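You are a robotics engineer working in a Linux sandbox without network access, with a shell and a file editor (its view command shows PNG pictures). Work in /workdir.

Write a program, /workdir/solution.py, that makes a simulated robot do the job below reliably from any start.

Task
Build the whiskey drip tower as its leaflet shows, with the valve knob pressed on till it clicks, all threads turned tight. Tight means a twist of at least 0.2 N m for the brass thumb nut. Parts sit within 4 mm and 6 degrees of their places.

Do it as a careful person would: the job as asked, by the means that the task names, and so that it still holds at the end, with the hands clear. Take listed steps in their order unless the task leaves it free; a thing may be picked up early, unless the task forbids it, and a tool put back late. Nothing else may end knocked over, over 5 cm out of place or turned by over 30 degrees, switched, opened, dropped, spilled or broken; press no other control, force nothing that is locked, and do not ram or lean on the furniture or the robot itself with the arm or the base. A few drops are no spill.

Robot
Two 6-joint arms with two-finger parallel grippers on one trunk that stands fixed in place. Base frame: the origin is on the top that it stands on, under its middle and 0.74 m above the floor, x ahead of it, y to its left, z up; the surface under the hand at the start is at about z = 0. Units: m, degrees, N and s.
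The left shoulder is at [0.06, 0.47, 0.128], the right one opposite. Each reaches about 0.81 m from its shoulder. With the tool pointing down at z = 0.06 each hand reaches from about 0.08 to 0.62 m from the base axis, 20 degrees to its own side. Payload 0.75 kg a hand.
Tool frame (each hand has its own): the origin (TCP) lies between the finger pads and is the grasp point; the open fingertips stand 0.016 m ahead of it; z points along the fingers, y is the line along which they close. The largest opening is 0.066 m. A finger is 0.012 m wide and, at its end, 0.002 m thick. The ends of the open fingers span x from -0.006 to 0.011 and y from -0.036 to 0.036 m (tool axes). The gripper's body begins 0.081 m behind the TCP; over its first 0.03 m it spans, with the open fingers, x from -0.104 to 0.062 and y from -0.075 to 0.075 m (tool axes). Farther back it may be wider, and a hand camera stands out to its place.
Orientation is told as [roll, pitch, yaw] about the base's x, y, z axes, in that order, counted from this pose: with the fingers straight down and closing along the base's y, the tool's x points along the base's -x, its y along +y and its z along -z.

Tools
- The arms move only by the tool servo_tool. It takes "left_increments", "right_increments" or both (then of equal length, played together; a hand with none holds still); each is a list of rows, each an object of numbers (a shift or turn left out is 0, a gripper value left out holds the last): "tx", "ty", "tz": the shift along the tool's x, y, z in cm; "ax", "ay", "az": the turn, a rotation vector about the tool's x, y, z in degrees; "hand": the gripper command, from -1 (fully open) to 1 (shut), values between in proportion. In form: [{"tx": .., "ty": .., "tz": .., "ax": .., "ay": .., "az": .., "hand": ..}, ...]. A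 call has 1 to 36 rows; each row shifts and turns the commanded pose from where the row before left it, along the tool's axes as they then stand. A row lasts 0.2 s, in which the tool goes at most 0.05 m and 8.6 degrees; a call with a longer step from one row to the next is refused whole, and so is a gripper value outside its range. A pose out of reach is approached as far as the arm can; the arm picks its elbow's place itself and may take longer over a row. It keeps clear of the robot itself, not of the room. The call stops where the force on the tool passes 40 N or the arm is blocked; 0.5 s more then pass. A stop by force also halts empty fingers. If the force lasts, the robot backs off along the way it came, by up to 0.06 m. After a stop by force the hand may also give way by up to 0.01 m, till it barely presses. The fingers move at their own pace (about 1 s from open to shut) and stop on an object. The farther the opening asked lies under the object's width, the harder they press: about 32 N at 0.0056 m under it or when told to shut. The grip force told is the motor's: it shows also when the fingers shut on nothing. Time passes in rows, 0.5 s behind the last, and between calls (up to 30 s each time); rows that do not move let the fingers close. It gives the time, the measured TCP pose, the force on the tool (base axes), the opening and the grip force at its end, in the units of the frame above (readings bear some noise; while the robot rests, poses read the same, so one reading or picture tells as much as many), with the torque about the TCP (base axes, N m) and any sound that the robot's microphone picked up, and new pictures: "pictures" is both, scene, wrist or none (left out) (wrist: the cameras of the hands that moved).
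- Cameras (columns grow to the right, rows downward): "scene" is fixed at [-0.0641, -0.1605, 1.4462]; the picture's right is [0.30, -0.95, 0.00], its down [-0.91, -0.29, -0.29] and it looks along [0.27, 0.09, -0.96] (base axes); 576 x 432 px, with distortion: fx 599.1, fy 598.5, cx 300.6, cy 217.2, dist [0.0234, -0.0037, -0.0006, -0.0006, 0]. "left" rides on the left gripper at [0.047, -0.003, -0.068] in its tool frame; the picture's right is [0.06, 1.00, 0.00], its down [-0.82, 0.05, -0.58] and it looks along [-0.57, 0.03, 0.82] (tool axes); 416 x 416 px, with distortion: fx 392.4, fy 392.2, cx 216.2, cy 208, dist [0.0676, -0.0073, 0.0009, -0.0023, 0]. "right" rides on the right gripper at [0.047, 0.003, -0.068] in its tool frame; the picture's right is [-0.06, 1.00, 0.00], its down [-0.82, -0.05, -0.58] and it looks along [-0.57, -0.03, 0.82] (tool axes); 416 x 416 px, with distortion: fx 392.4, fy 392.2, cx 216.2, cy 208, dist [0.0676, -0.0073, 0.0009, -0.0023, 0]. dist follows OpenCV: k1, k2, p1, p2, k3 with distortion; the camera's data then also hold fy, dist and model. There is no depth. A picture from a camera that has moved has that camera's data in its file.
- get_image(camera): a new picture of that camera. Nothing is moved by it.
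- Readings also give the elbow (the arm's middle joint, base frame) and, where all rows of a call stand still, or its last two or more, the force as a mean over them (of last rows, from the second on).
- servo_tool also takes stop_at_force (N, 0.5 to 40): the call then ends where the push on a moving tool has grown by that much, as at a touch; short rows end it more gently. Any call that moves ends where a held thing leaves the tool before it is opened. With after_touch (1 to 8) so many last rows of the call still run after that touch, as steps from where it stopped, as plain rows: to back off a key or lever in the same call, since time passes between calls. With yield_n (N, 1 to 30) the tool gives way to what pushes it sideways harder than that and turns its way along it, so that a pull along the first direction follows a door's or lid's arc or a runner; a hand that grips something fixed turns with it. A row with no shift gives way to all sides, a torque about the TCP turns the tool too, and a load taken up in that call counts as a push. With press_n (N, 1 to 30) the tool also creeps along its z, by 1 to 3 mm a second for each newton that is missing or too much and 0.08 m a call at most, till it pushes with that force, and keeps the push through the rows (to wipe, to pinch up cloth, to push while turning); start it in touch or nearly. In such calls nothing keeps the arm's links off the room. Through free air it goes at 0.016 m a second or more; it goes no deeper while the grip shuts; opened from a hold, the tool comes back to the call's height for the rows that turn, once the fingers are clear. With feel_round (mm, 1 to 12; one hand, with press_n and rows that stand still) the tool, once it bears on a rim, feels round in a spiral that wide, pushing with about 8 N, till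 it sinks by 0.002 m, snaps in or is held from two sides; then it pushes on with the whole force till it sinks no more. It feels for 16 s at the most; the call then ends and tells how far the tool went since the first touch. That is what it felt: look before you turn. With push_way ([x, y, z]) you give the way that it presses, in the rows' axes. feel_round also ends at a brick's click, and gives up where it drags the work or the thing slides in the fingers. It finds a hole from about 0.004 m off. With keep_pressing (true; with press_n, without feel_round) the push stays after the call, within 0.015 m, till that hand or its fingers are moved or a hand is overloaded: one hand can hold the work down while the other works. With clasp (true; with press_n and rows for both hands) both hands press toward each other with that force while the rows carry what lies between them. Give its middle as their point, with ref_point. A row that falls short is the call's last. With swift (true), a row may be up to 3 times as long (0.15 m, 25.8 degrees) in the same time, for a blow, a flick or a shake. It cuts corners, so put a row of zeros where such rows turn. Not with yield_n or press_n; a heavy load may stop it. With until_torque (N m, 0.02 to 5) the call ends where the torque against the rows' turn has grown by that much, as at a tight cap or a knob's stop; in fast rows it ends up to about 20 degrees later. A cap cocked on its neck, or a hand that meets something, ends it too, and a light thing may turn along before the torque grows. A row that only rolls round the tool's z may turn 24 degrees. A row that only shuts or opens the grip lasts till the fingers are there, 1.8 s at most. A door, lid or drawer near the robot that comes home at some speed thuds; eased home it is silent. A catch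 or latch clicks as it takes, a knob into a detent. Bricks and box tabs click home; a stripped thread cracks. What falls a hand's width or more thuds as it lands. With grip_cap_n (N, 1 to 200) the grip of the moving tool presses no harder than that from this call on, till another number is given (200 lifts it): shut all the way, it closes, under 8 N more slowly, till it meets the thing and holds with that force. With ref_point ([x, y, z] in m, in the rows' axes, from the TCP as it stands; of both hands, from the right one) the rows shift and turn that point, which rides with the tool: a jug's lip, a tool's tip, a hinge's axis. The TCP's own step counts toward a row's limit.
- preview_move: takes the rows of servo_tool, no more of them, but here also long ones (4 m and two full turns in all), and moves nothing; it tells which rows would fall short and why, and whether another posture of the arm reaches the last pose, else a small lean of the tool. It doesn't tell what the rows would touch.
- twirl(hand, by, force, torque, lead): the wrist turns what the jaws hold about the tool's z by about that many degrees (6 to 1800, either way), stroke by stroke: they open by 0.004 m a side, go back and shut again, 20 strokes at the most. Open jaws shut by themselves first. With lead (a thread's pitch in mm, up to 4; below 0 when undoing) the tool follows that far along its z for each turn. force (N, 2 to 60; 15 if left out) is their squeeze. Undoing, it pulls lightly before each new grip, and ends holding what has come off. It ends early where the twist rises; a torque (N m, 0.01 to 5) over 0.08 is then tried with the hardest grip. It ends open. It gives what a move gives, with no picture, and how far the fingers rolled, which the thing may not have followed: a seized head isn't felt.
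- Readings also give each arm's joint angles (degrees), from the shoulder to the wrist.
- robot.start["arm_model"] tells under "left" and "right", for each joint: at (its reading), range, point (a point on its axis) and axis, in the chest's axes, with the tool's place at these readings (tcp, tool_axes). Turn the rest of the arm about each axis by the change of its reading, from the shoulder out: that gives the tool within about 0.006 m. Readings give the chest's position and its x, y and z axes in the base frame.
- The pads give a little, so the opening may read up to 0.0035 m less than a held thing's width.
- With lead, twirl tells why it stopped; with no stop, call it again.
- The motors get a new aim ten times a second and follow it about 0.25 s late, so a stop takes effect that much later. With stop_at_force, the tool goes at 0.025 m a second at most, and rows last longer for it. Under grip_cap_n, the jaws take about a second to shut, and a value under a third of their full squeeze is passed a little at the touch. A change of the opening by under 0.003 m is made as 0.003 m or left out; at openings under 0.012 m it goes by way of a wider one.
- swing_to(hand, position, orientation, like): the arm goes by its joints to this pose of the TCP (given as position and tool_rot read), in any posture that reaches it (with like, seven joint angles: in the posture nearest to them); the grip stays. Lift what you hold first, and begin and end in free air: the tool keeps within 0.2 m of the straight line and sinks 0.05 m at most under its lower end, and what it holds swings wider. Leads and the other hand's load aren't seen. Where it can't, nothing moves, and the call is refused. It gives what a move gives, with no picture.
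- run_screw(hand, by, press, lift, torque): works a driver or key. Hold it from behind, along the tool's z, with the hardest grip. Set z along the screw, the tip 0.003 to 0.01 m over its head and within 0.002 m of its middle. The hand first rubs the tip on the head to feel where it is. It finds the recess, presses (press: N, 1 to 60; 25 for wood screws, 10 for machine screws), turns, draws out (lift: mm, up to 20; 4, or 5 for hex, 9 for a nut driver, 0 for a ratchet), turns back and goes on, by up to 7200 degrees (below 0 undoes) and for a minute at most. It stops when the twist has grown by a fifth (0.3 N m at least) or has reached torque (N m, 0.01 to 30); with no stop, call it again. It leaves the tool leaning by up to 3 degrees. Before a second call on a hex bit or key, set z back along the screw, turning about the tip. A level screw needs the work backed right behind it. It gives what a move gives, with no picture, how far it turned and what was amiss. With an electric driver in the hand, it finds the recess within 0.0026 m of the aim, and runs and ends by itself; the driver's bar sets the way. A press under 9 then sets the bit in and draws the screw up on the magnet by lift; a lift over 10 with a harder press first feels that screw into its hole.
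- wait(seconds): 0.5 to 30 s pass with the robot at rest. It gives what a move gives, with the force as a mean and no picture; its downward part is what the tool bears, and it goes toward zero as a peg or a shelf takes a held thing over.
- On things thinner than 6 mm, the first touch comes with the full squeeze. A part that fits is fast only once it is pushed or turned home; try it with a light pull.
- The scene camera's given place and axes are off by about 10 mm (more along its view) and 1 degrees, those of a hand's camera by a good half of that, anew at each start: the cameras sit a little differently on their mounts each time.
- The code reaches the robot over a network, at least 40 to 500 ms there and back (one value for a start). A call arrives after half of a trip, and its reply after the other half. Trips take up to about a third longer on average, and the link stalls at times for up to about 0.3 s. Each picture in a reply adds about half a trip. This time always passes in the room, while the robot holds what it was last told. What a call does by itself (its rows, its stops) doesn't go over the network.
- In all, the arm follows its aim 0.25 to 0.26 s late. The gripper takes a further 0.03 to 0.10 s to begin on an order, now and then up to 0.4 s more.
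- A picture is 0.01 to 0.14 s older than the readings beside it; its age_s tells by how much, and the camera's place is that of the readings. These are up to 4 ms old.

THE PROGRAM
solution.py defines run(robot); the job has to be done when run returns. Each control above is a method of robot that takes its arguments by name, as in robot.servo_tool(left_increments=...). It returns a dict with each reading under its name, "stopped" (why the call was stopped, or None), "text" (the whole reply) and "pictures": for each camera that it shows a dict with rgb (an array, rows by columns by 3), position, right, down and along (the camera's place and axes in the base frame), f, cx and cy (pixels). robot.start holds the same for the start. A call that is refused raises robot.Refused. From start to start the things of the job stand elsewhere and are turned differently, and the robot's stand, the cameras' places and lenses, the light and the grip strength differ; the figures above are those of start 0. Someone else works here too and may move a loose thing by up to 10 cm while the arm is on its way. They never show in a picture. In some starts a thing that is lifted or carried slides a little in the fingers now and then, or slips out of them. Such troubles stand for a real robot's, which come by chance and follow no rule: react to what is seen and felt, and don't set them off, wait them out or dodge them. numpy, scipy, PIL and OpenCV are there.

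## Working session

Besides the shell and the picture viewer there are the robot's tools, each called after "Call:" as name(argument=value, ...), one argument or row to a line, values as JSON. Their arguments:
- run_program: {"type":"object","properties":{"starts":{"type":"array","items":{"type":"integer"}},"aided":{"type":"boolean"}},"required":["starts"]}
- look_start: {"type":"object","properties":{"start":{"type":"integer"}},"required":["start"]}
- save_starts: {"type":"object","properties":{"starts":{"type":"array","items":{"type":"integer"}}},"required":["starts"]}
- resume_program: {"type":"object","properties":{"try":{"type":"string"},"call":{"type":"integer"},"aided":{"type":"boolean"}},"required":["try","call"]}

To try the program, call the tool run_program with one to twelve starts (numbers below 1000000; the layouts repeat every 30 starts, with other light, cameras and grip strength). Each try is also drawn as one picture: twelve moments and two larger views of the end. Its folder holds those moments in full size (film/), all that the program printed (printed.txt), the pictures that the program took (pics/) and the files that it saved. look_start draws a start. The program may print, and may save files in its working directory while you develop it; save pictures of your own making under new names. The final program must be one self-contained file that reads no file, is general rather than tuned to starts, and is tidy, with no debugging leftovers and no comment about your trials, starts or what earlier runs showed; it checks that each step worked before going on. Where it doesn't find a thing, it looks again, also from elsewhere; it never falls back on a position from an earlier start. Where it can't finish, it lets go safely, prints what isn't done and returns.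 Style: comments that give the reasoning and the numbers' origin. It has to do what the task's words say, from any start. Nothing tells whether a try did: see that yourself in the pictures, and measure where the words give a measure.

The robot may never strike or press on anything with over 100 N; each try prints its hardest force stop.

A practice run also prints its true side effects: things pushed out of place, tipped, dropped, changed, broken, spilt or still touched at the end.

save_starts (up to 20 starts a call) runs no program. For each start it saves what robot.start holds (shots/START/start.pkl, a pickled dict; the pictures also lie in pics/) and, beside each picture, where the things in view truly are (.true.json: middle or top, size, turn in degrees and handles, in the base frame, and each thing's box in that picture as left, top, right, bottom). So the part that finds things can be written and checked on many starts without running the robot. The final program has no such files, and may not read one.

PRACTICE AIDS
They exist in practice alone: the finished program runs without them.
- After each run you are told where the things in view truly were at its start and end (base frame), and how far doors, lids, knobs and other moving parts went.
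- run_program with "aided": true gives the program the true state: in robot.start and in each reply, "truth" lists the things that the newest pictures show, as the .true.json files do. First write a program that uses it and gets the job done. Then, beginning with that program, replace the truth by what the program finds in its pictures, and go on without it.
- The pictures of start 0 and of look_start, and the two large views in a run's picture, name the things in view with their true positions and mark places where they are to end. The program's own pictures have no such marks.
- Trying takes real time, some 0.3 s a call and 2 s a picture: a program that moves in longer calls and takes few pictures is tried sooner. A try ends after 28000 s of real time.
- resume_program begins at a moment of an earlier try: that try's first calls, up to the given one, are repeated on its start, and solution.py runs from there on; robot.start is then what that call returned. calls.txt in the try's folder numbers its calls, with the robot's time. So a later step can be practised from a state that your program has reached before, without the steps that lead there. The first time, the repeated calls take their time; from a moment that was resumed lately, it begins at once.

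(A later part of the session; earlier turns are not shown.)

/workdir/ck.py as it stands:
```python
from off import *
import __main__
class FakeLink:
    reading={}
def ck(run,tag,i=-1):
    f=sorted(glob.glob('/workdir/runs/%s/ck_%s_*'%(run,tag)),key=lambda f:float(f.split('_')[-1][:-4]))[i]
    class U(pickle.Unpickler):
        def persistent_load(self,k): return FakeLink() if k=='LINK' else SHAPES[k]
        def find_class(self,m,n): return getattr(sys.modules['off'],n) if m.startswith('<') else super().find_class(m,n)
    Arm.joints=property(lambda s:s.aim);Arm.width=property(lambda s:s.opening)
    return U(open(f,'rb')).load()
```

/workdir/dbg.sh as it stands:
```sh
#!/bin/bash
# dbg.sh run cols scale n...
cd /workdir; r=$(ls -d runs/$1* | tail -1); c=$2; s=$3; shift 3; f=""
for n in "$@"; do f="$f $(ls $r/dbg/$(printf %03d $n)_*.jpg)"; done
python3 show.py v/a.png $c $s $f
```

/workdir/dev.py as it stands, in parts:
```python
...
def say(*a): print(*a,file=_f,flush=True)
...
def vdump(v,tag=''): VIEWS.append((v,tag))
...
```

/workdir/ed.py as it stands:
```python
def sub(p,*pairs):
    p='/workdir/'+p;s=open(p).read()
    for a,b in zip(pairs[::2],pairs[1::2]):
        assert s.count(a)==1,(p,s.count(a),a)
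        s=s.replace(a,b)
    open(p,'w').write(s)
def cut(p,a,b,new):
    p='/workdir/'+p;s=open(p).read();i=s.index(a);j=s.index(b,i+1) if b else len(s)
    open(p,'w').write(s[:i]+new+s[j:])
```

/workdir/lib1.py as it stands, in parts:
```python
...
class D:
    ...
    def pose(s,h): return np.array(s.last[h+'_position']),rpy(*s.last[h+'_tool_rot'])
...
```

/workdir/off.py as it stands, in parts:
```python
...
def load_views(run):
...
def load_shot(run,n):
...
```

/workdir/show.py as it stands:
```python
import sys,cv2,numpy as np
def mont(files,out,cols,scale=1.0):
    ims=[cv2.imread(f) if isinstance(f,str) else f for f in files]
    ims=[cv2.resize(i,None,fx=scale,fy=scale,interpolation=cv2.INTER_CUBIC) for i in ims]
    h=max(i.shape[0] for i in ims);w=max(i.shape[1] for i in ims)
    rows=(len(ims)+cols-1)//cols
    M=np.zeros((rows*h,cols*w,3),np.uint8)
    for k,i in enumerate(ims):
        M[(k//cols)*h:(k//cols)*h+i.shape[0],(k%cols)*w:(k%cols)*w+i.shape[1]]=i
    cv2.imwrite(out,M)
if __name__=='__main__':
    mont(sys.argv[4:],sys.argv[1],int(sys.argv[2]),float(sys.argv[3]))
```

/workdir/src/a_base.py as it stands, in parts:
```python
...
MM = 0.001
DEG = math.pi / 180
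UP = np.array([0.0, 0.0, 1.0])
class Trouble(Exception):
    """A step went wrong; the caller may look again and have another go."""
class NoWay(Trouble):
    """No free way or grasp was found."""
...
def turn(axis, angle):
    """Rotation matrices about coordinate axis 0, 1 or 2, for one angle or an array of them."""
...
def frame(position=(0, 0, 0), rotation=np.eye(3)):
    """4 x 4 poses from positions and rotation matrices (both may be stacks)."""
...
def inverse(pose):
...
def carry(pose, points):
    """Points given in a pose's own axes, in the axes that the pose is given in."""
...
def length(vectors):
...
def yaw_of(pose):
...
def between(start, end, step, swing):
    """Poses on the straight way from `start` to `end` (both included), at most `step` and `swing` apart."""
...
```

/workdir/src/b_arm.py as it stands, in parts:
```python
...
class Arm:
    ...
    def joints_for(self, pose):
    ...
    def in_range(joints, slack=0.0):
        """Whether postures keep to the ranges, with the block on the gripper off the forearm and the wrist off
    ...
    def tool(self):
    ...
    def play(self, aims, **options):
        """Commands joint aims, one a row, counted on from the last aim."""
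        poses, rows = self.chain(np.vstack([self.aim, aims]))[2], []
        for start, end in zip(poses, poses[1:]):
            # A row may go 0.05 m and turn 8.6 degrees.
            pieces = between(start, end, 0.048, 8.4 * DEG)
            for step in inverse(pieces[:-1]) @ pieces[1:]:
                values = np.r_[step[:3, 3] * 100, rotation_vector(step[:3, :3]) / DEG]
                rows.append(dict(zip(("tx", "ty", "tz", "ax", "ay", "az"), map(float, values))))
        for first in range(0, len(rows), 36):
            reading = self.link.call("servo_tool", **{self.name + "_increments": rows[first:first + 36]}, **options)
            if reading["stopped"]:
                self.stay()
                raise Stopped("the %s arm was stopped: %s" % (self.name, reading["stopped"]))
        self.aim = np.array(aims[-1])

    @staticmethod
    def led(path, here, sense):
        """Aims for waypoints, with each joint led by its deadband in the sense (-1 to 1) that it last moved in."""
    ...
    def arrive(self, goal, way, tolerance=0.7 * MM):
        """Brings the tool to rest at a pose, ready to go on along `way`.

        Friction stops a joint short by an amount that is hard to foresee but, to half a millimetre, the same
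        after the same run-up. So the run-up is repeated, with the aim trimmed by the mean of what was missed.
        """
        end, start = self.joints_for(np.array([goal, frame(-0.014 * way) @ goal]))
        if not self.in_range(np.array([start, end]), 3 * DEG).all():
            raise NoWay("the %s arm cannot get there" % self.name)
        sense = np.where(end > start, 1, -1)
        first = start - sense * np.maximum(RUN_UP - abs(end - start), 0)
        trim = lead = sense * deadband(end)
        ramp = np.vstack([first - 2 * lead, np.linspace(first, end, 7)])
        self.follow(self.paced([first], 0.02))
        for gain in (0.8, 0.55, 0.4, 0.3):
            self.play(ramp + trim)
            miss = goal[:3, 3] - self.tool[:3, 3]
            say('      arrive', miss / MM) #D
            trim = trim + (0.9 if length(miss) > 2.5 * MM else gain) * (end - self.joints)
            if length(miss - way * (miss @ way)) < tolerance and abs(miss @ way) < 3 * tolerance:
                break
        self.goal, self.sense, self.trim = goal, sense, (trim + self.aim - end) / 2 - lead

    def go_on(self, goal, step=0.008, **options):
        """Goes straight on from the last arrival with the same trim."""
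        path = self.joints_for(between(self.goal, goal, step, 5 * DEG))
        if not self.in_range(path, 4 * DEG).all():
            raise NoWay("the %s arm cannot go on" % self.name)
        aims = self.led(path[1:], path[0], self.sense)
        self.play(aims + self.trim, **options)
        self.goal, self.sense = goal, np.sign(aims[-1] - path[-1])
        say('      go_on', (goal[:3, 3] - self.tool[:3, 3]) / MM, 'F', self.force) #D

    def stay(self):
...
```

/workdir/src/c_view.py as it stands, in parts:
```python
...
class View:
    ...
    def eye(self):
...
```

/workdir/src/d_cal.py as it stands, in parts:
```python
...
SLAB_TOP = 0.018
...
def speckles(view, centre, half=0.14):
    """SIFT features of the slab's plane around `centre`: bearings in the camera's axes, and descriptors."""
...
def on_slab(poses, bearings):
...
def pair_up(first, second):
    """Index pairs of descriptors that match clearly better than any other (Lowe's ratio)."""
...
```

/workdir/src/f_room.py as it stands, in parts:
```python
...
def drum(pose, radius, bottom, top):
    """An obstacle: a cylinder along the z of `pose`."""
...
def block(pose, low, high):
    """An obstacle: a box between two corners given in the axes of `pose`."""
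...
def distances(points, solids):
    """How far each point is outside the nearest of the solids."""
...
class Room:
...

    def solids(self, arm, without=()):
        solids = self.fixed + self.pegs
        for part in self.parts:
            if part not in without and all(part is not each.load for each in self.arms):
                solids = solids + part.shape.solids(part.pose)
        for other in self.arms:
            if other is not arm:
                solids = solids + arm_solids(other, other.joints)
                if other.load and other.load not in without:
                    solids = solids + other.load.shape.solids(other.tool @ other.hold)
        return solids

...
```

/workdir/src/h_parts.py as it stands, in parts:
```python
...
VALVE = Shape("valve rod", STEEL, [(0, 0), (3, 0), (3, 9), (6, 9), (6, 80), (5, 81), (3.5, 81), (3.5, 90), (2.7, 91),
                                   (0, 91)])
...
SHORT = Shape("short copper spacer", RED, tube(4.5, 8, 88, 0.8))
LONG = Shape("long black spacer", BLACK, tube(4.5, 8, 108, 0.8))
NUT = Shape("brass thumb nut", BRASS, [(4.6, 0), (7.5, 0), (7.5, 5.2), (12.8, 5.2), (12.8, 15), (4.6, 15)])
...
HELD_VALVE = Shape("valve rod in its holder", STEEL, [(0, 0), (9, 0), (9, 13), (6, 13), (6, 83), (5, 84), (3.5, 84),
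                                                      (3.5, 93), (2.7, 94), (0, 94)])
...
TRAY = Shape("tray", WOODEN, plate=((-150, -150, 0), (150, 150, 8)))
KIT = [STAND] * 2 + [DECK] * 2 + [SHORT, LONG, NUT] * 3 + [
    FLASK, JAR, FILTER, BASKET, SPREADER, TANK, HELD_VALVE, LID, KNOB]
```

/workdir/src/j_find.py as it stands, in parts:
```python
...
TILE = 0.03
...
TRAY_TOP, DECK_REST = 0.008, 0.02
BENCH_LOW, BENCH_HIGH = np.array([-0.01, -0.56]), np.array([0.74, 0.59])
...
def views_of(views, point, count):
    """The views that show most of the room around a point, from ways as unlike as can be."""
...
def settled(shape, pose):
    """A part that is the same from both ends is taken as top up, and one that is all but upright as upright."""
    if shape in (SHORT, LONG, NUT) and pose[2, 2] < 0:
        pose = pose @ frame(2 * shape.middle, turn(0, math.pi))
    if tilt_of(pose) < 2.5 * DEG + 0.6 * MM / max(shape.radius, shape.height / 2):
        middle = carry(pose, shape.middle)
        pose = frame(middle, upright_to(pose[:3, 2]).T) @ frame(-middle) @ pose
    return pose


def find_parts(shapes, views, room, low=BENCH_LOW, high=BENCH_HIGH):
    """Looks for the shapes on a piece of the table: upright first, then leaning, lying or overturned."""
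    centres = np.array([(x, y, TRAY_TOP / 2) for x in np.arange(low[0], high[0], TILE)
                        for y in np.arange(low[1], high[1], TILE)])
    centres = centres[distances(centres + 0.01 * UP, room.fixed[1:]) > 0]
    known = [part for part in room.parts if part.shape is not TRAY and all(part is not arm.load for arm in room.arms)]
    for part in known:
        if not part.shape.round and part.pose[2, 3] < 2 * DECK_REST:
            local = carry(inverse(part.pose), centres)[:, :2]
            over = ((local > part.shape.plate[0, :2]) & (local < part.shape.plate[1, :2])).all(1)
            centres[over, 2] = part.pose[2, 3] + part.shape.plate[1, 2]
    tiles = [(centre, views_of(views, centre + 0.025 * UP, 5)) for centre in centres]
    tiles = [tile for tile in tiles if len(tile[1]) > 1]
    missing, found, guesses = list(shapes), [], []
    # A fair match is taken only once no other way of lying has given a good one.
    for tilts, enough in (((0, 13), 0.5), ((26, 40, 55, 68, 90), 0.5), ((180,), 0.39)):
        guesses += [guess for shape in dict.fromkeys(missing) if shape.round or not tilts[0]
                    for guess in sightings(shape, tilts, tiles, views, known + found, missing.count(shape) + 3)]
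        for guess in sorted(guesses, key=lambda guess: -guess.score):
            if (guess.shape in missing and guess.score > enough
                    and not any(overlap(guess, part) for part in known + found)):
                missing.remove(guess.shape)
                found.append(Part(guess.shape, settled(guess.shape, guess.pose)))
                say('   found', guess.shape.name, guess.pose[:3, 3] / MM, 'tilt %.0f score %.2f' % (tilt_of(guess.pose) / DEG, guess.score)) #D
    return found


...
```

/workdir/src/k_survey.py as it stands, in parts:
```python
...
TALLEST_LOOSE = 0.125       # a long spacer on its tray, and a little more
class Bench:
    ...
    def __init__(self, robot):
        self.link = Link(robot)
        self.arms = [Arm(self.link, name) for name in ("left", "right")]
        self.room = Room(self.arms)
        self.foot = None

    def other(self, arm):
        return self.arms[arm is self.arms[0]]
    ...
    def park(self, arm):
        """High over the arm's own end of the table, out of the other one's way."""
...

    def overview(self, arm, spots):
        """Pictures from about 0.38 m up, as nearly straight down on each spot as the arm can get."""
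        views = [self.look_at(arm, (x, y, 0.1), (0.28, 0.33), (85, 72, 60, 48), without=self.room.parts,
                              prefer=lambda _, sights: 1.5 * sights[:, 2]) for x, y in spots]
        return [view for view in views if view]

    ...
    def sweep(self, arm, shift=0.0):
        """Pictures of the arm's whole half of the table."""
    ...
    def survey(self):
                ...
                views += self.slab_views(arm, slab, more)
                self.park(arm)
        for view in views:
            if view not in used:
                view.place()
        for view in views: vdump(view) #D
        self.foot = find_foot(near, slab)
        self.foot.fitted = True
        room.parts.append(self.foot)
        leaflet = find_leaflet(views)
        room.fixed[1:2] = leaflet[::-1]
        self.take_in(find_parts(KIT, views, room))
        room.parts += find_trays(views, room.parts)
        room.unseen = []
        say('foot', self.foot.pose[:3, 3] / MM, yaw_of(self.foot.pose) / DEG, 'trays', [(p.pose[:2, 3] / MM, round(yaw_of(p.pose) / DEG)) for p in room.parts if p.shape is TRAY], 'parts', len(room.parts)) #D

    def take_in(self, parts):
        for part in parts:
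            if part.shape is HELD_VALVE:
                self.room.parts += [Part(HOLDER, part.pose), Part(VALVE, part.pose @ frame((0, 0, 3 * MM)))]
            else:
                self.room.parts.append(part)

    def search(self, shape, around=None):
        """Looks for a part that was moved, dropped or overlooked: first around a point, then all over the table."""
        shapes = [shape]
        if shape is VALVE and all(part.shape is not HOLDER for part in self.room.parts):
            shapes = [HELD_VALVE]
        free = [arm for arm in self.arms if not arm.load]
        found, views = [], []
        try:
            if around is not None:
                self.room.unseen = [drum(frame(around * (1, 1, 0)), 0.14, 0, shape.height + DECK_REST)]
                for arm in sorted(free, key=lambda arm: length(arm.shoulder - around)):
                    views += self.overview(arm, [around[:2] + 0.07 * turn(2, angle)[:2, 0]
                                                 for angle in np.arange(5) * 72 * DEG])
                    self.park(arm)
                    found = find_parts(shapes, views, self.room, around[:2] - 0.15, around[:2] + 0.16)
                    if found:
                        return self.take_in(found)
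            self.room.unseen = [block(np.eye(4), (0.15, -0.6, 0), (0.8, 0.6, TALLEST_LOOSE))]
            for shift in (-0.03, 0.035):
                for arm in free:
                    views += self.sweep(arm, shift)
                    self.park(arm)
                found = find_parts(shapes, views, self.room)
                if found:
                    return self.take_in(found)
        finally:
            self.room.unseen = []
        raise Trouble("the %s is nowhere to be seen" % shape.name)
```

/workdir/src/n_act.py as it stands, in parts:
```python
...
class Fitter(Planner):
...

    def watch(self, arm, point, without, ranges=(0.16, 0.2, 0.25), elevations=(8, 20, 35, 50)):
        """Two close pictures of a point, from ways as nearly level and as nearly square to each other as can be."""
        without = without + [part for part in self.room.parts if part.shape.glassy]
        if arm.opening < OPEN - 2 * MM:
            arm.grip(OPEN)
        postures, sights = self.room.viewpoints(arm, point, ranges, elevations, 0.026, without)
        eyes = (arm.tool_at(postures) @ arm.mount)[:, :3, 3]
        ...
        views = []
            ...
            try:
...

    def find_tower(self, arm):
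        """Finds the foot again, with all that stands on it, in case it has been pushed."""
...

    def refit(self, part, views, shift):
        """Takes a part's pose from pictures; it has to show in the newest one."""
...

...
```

```bash
cd /workdir && cp -r src src_bak2 && cat > t19.py <<'EOF'
from ck import *
b,x=ck('021_start6','done10')
arms,V=load_views('runs/021_start6')
b0,_=ck('021_start6','done')
foot=b0.foot.pose;print(foot[:3,3],len(V))
c=carry(foot,(0,.005,SLAB_TOP))
t=time.time()
marks=[]
for v in views_of(V,c,6):
    be,de=speckles(v,c);marks.append((carry(inverse(foot),np.c_[on_slab(v.pose,be),np.zeros(len(be))])[:,:2],de));print(len(de),v.eye)
print(time.time()-t)
import re
for run in ('029',):
  log=open(glob.glob('runs/%s*'%run)[-1]+'/log.txt').read()
  for f in sorted(glob.glob('runs/%s*/dbg/*tower*'%run)):
    n=int(f.split('/')[-1][:3]);W,G=load_shot(run,n);K=[];S=[]
    for v in W:
        be,de=speckles(v,c,.2);k=[];s=[]
        for p,m in marks:
            fo=pair_up(m,de);k.append(p[fo[:,0]]);s.append(on_slab(v.pose,be[fo[:,1]]))
        k=np.vstack(k);s=np.vstack(s);K.append(k);S.append(s)
        if len(k)>4:
            M,ag=cv2.estimateAffinePartial2D(k/MM,s/MM,ransacReprojThreshold=2.)
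            print(n,len(de),len(k),ag.sum(),M[:,2],'yaw %.2f scale %.4f'%(math.atan2(M[1,0],M[0,0])/DEG,length(M[:,0])),'edge fit',G[0][1][:2,3]/MM,yaw_of(G[0][1])/DEG)
EOF
python3 t19.py; ls runs/029*/dbg | grep -v pkl | tr '\n' ' '
```

```text
[ 0.41  0.02 -0.  ] 46
1277 [ 0.13 -0.03  0.25]
1316 [ 0.54 -0.14  0.33]
1232 [0.47 0.1  0.4 ]
1125 [ 0.35 -0.29  0.33]
1069 [ 0.28 -0.05  0.42]
1101 [0.34 0.35 0.34]
0.34055256843566895
39 786 1287 1226 [411.6  18.1] yaw -77.34 scale 1.0003 edge fit [415.64  19.21] -77.4919612391924
39 876 1518 1461 [410.67  18.37] yaw -77.20 scale 0.9975 edge fit [415.64  19.21] -77.4919612391924
43 815 1396 1353 [411.    18.01] yaw -77.30 scale 0.9989 edge fit [410.64  13.23] -76.75526127637664
43 877 1344 1291 [411.19  16.95] yaw -77.36 scale 0.9979 edge fit [410.64  13.23] -76.75526127637664
49 787 1282 1244 [411.31  18.13] yaw -77.37 scale 0.9998 edge fit [410.81  23.01] -77.09896827177373
49 878 1491 1453 [410.95  18.2 ] yaw -77.23 scale 0.9983 edge fit [410.81  23.01] -77.09896827177373
54 840 1547 1352 [411.26  17.99] yaw -77.32 scale 0.9984 edge fit [412.18  13.83] -77.46894269816887
54 863 1329 1279 [411.12  17.17] yaw -77.35 scale 0.9984 edge fit [412.18  13.83] -77.46894269816887
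001_refit.jpg 002_refit.jpg 003_hand.jpg 004_measure.jpg 005_inspect.jpg 006_inspect.jpg 007_refit.jpg 008_refit.jpg 009_hand.jpg 010_measure.jpg 011_inspect.jpg 012_refit.jpg 013_refit.jpg 014_hand.jpg 015_measure.jpg 016_inspect.jpg 017_far.jpg 018_s0.jpg 019_s1.jpg 020_s2.jpg 021_s3.jpg 022_s4.jpg 023_s5.jpg 024_s6.jpg 025_s7.jpg 026_s8.jpg 027_s9.jpg 028_s10.jpg 029_s11.jpg 030_s12.jpg 031_s13.jpg 032_s14.jpg 033_s15.jpg 034_end.jpg 035_refit.jpg 036_refit.jpg 037_hand.jpg 038_measure.jpg 039_tower.jpg 040_measure.jpg 041_inspect.jpg 042_inspect.jpg 043_tower.jpg 044_inspect.jpg 045_refit.jpg 046_refit.jpg 047_hand.jpg 048_measure.jpg 049_tower.jpg 050_measure.jpg 051_hand.jpg 052_inspect.jpg 053_inspect.jpg 054_tower.jpg 055_inspect.jpg 056_refit.jpg 057_refit.jpg 058_hand.jpg 059_measure.jpg 060_inspect.jpg 061_inspect.jpg 
```

```bash
cd /workdir && grep -E '^(far|s[0-9]+|end|[0-9]+ e0)' runs/029*/log.txt | cut -c1-200; cat runs/029*/printed.txt | head -20; ./dbg.sh 029 4 0.6 17 18 26 34
```

```text
far nut [-0.21  0.07  6.58] deck [-1.2  -0.25 -0.66] 0.69 0.63
s0 nut [-0.9   0.18  7.11] deck [-1.48 -0.38 -0.52] 0.75 0.63
0 e0 [ 0.13  0.32 -0.87] w 24.8 24.4 m0 [-0.08  0.01 -0.06] m1 [ 0.02 -0.18  0.11] F [-9.5  7.3  4.7] turned -90 e1 [-0.36 -1.37 -1.43] t 1617.3
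s1 nut [-0.73  0.21  7.02] deck [-0.19 -1.01 -0.42] 0.77 0.57
1 e0 [-0.25 -3.76 -8.7 ] w 24.3 24.1 m0 [-0.13 -0.05 -0.04] m1 [ 0.1  -0.27  0.11] F [-9.6  7.8 -0.8] turned -91 e1 [-0.31 -2.26 -8.57] t 1629.7
s2 nut [-0.68  0.21  6.73] deck [ 0.66 -0.65 -0.28] 0.75 0.59
2 e0 [ 0.18 -3.89 -8.32] w 24.1 24.1 m0 [0.15 0.08 0.07] m1 [ 0.06 -0.24  0.07] F [-7.4  5.2  0.8] turned -91 e1 [-0.62 -4.28 -8.42] t 1642.6
s3 nut [-0.65  0.72  6.28] deck [ 0.76 -0.46 -0.65] 0.75 0.62
3 e0 [-0.61 -4.28 -7.9 ] w 24.4 24.1 m0 [0.   0.1  0.07] m1 [-0.01 -0.41  0.11] F [-10.6   9.7   1.3] turned -91 e1 [-0.15 -3.01 -8.12] t 1654.9
s4 nut [-0.74  0.72  5.94] deck [ 0.51 -0.29 -0.51] 0.76 0.58
4 e0 [ 3.   -2.45 -8.25] w 24.1 24.1 m0 [0.   0.06 0.1 ] m1 [ 0.01 -0.4   0.17] F [-8.9  7.9  3.2] turned -91 e1 [-0.21 -3.92 -7.61] t 1667.5
s5 nut [-0.52  0.54  5.81] deck [ 0.66 -0.2  -0.03] 0.76 0.62
5 e0 [ 1.84 -2.49 -7.73] w 24.1 24.2 m0 [-0.21 -0.22 -0.02] m1 [ 0.01 -0.36  0.15] F [-8.9  7.2  6.4] turned -91 e1 [ 0.11 -3.14 -7.84] t 1679.7
s6 nut [-0.54  0.51  5.33] deck [ 1.17 -0.37 -0.44] 0.79 0.63
6 e0 [ 0.55 -4.09 -7.27] w 24.2 24.1 m0 [0.   0.02 0.12] m1 [ 0.03 -0.33  0.17] F [-7.8  8.1  9.9] turned -91 e1 [ 0.49 -2.91 -7.31] t 1692.8
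s7 nut [-0.41  0.36  4.95] deck [ 1.34 -0.25 -0.35] 0.78 0.53
7 e0 [ 3.7  -3.77 -7.23] w 24.1 24.1 m0 [0.05 0.   0.09] m1 [ 0.04 -0.26  0.16] F [-1.1  1.3 10.5] turned -90 e1 [ 1.35 -2.2  -6.98] t 1705.2
s8 nut [0.59 3.23 4.91] deck [2.15 1.95 0.11] 0.73 0.54
8 e0 [-0.73 -1.99 -6.82] w 24.3 24.2 m0 [-0.2  -0.07 -0.02] m1 [-0.11 -0.36  0.2 ] F [-7.2  8.  10.8] turned -90 e1 [ 1.64  1.46 -6.73] t 1717.5
s9 nut [0.48 3.32 4.58] deck [ 2.54  2.18 -0.  ] 0.76 0.57
9 e0 [ 1.98 -2.04 -6.78] w 24.3 24.3 m0 [-0.04  0.03  0.1 ] m1 [ 0.08 -0.35  0.13] F [-9.1 10.6 10.4] turned -91 e1 [ 1.62 -0.01 -6.57] t 1730.4
s10 nut [0.13 3.31 4.27] deck [2.06 2.24 0.27] 0.78 0.55
10 e0 [ 1.77 -2.11 -6.32] w 24.3 24.3 m0 [-0.21 -0.15 -0.04] m1 [-0.02 -0.31  0.15] F [-10.4  13.8  10.9] turned -91 e1 [ 1.85  0.54 -6.29] t 1742.6
s11 nut [0.61 3.26 4.06] deck [2.54 2.09 0.11] 0.73 0.55
11 e0 [ 2.81 -2.37 -6.17] w 24.3 24.3 m0 [-0.22 -0.2  -0.02] m1 [ 0.03 -0.26  0.17] F [-10.4  15.   12.1] turned -91 e1 [ 2.22 -0.1  -6.15] t 1755.6
s12 nut [1.04 3.43 3.63] deck [2.42 2.38 0.01] 0.72 0.54
12 e0 [ 2.37 -2.54 -5.79] w 24.9 24.8 m0 [-0.13 -0.1  -0.05] m1 [ 0.04 -0.42  0.17] F [-5.8 11.8 14.6] turned -91 e1 [ 2.16 -0.33 -5.66] t 1770.2
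s13 nut [0.74 3.11 3.39] deck [ 1.91  1.8  -0.25] 0.68 0.55
13 e0 [ 3.1  -2.53 -5.77] w 24.9 24.8 m0 [-0.11 -0.05  0.03] m1 [-0.05 -0.35  0.21] F [-6.1 11.2 12.1] turned -91 e1 [ 2.32 -0.72 -5.46] t 1784.4
s14 nut [0.82 2.94 3.1 ] deck [2.65 1.72 0.04] 0.72 0.58
14 e0 [ 0.7  -2.82 -5.3 ] w 24.3 24.2 m0 [-0.17 -0.17  0.02] m1 [ 0.16 -0.31  0.16] F [-9.8 16.2 13.8] turned -91 e1 [ 2.7   2.74 -4.9 ] t 1799.1
s15 nut [0.74 3.05 2.9 ] deck [2.34 2.03 0.14] 0.70 0.54
15 e0 [ 1.67 -2.74 -5.12] w 24.3 24.3 m0 [-0.23 -0.19  0.02] m1 [ 0.11 -0.46  0.19] F [-10.5  16.6  15.3] turned -91 e1 [ 2.87  0.85 -4.51] t 1814.3
end nut [1.3  2.77 2.72] deck [ 2.98  1.9  -0.06] 0.70 0.62
amber whiskey tank: the amber whiskey tank is not on its seat
amber whiskey tank: the amber whiskey tank is nowhere to be seen
amber whiskey tank: the amber whiskey tank is not on its seat
amber whiskey tank: the amber whiskey tank is nowhere to be seen
amber whiskey tank: the amber whiskey tank is not on its seat
```

View /workdir/v/a.png

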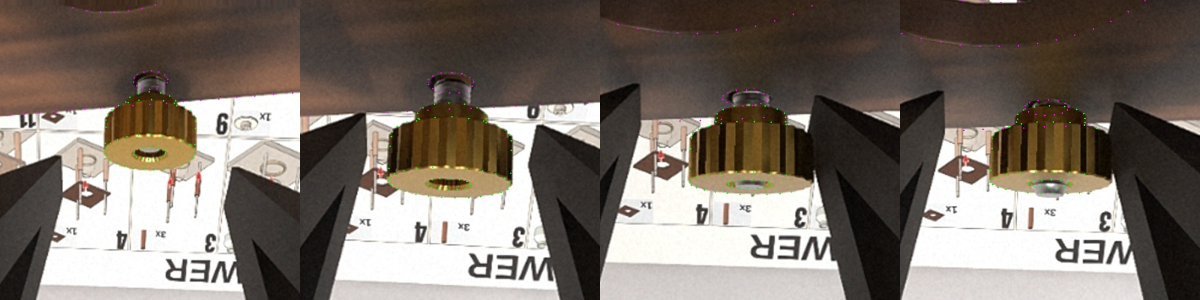

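```bash
cd /workdir && cat > /tmp/p1.py <<'EOF'
import sys; sys.path.insert(0,'/workdir')
from ed import *
# ---- arm
sub('src/b_arm.py',
'''        self.goal, self.sense, self.trim = goal, sense, (trim + self.aim - end) / 2 - lead

    def go_on(self, goal, step=0.008, **options):
        """Goes straight on from the last arrival with the same trim."""
        path = self.joints_for(between(self.goal, goal, step, 5 * DEG))
        if not self.in_range(path, 4 * DEG).all():
            raise NoWay("the %s arm cannot go on" % self.name)
        aims = self.led(path[1:], path[0], self.sense)
        self.play(aims + self.trim, **options)
        self.goal, self.sense = goal, np.sign(aims[-1] - path[-1])
        say('      go_on', (goal[:3, 3] - self.tool[:3, 3]) / MM, 'F', self.force) #D
''','''        # After a run-up each joint trails its command by just the deadband, which ties the aim to the joints again.
        trim, self.aim = trim - self.aim, self.joints + lead
        self.goal, self.sense, self.trim = goal, sense, trim / 2 + self.joints - end

    def go_through(self, poses, trim, **options):
        """Goes on from the last arrival, which is about the first of the poses, while the trim changes to `trim`."""
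        path = self.joints_for(poses)
        if not self.in_range(path, 4 * DEG).all():
            raise NoWay("the %s arm cannot go on" % self.name)
        aims = self.led(path[1:], path[0], self.sense)
        self.play(aims + np.linspace(self.trim, trim, len(aims)), **options)
        self.goal, self.sense, self.trim = poses[-1], np.sign(aims[-1] - path[-1]), trim

    def go_on(self, goal, step=0.008, **options):
        """Goes straight on from the last arrival with the same trim."""
        self.go_through(between(self.goal, goal, step, 5 * DEG), self.trim, **options)
        say('      go_on', (goal[:3, 3] - self.tool[:3, 3]) / MM, 'F', self.force) #D

    def better_trim(self):
        """The trim that would make up for about half of what the last move has missed its goal by."""
        return self.trim + 0.6 * (self.joints_for(self.goal) - self.joints)
''',
'''        self.aim = np.array(aims[-1])
''','''        self.aim = np.array(aims[-1])
        track(self) #D
''')
# ---- finding
cut('src/j_find.py','def find_parts(','    tiles = [(centre, views_of','''def resting_places(room, low=BENCH_LOW, high=BENCH_HIGH):
    """Tile centres over a piece of the table, and over the plates that lie or stand there."""
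    centres = np.array([(x, y, TRAY_TOP / 2) for x in np.arange(low[0], high[0], TILE)
                        for y in np.arange(low[1], high[1], TILE)])
    levels = [centres[distances(centres + 0.01 * UP, room.fixed[1:]) > 0]]
    for part in room.known():
        if not part.shape.round:
            local = carry(inverse(part.pose), levels[0])[:, :2]
            over = ((local > part.shape.plate[0, :2] - 0.01) & (local < part.shape.plate[1, :2] + 0.01)).all(1)
            levels.append(levels[0][over] * (1, 1, 0) + (part.pose[2, 3] + part.shape.plate[1, 2]) * UP)
    return np.vstack(levels)


def find_parts(shapes, views, centres, known):
    """Looks for the shapes on the tiles, clear of the known parts: upright first, then leaning, lying or overturned."""
''')
sub('src/j_find.py','if shape in (SHORT, LONG, NUT) and','if shape in (SHORT, LONG) and')
sub('src/f_room.py','''    def solids(self, arm, without=()):
''','''    def known(self):
        """The parts, but for the trays, that stand where they are thought to."""
        return [part for part in self.parts
                if not part.astray and part.shape is not TRAY and all(part is not arm.load for arm in self.arms)]

    def solids(self, arm, without=()):
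''')
sub('src/k_survey.py','''        self.foot = None
''','''        self.foot = None
        self.marks = []     # the slab's speckles in some views: places in the foot's axes, and descriptors
''','''        room.parts.append(self.foot)
''','''        room.parts.append(self.foot)
        self.learn_slab(near)
''','find_parts(KIT, views, room)','find_parts(KIT, views, resting_places(room), room.known())',
'''    def take_in(self, parts):
''','''    def learn_slab(self, views):
        middle = carry(self.foot.pose, (0, 0, SLAB_TOP))
        for view in views_of(views, middle, 4):
            bearings, descriptors = speckles(view, middle)
            self.marks.append((on_slab(inverse(self.foot.pose) @ view.pose, bearings), descriptors))

    def find_tower(self, arm):
        """Finds the foot again by its speckles, with all that stands on it, in case it has been pushed."""
        middle, pairs = carry(self.foot.pose, (0, 0, SLAB_TOP)), [np.zeros((0, 4))]
        for ranges in ((0.28, 0.34), (0.42,)):
            for view in self.watch(arm, middle + 0.02 * UP, self.room.parts, ranges, (35, 50)):
                bearings, descriptors = speckles(view, middle, 0.22)
                for places, known in self.marks:
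                    found = pair_up(known, descriptors)
                    pairs.append(np.c_[places[found[:, 0]], on_slab(view.pose, bearings[found[:, 1]])])
            before, now = np.hsplit(np.vstack(pairs), 2)
            matrix, agree = cv2.estimateAffinePartial2D(before / MM, now / MM) if len(now) > 60 else (None, None)
            if matrix is not None and agree.sum() > 60:
                rotation, agree = turn(2, yaw_of(matrix)), agree.ravel() > 0
                foot = frame((*(now - before @ rotation[:2, :2].T)[agree].mean(0), self.foot.pose[2, 3]), rotation)
                moved = foot @ inverse(self.foot.pose)
                say('   tower', (foot[:3, 3] - self.foot.pose[:3, 3]) / MM, 'yaw %.2f' % (yaw_of(moved) / DEG), agree.sum()) #D
                for part in self.room.parts:
                    if part.fitted:
                        part.pose = moved @ part.pose
                return
        raise Trouble("the foot does not show")

    def take_in(self, parts):
''')
cut('src/k_survey.py','    def search(self',None,'''    def search(self, shape, around=None):
        """Looks for a part that was moved, dropped or overlooked: first around a point, then all over the table."""
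        room, shapes = self.room, [shape]
        if shape is VALVE and around is None:
            shapes = [HELD_VALVE]
        free = [arm for arm in self.arms if not arm.load]
        views = []
        # The part may be anywhere on the tower, and as tall as it can stand.
        top = max(part.pose[2, 3] + part.shape.height for part in room.parts if part.fitted and (
            part is not self.foot or shape in (SHORT, LONG)) or part.astray) if around is not None else 0
        tower = drum(self.foot.pose, 0.085, 0, top + 0.01)
        try:
            if around is not None:
                room.unseen = [tower, drum(frame(around * (1, 1, 0)), 0.14, 0, shape.height + DECK_REST)]
                for arm in sorted(free, key=lambda arm: length(arm.shoulder - around)):
                    views += self.overview(arm, [around[:2] + 0.07 * turn(2, angle)[:2, 0]
                                                 for angle in np.arange(5) * 72 * DEG])
                    self.park(arm)
                    places = resting_places(room, around[:2] - 0.15, around[:2] + 0.16)
                    if found := find_parts(shapes, views, places, room.known()):
                        return found
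            room.unseen = [tower, block(np.eye(4), (0.15, -0.6, 0), (0.8, 0.6, TALLEST_LOOSE))]
            for shift in (-0.03, 0.035):
                for arm in free:
                    views += self.sweep(arm, shift)
                    self.park(arm)
                if found := find_parts(shapes, views, resting_places(room), room.known()):
                    return found
        finally:
            room.unseen = []
            for view in views: vdump(view, 'search %s %.0f' % (shape.name, self.link.reading['t'])) #D
        raise Trouble("the %s is nowhere to be seen" % shape.name)
''')
# watch moves to the bench
s=open('/workdir/src/n_act.py').read()
w=s[s.index('    def watch(self'):s.index('    def find_tower(self')]
cut('src/n_act.py','    def watch(self','    def refit(self','')
sub('src/k_survey.py','    def overview(self',w+'    def overview(self')
EOF
python3 /tmp/p1.py
```

```text
(no output)
```

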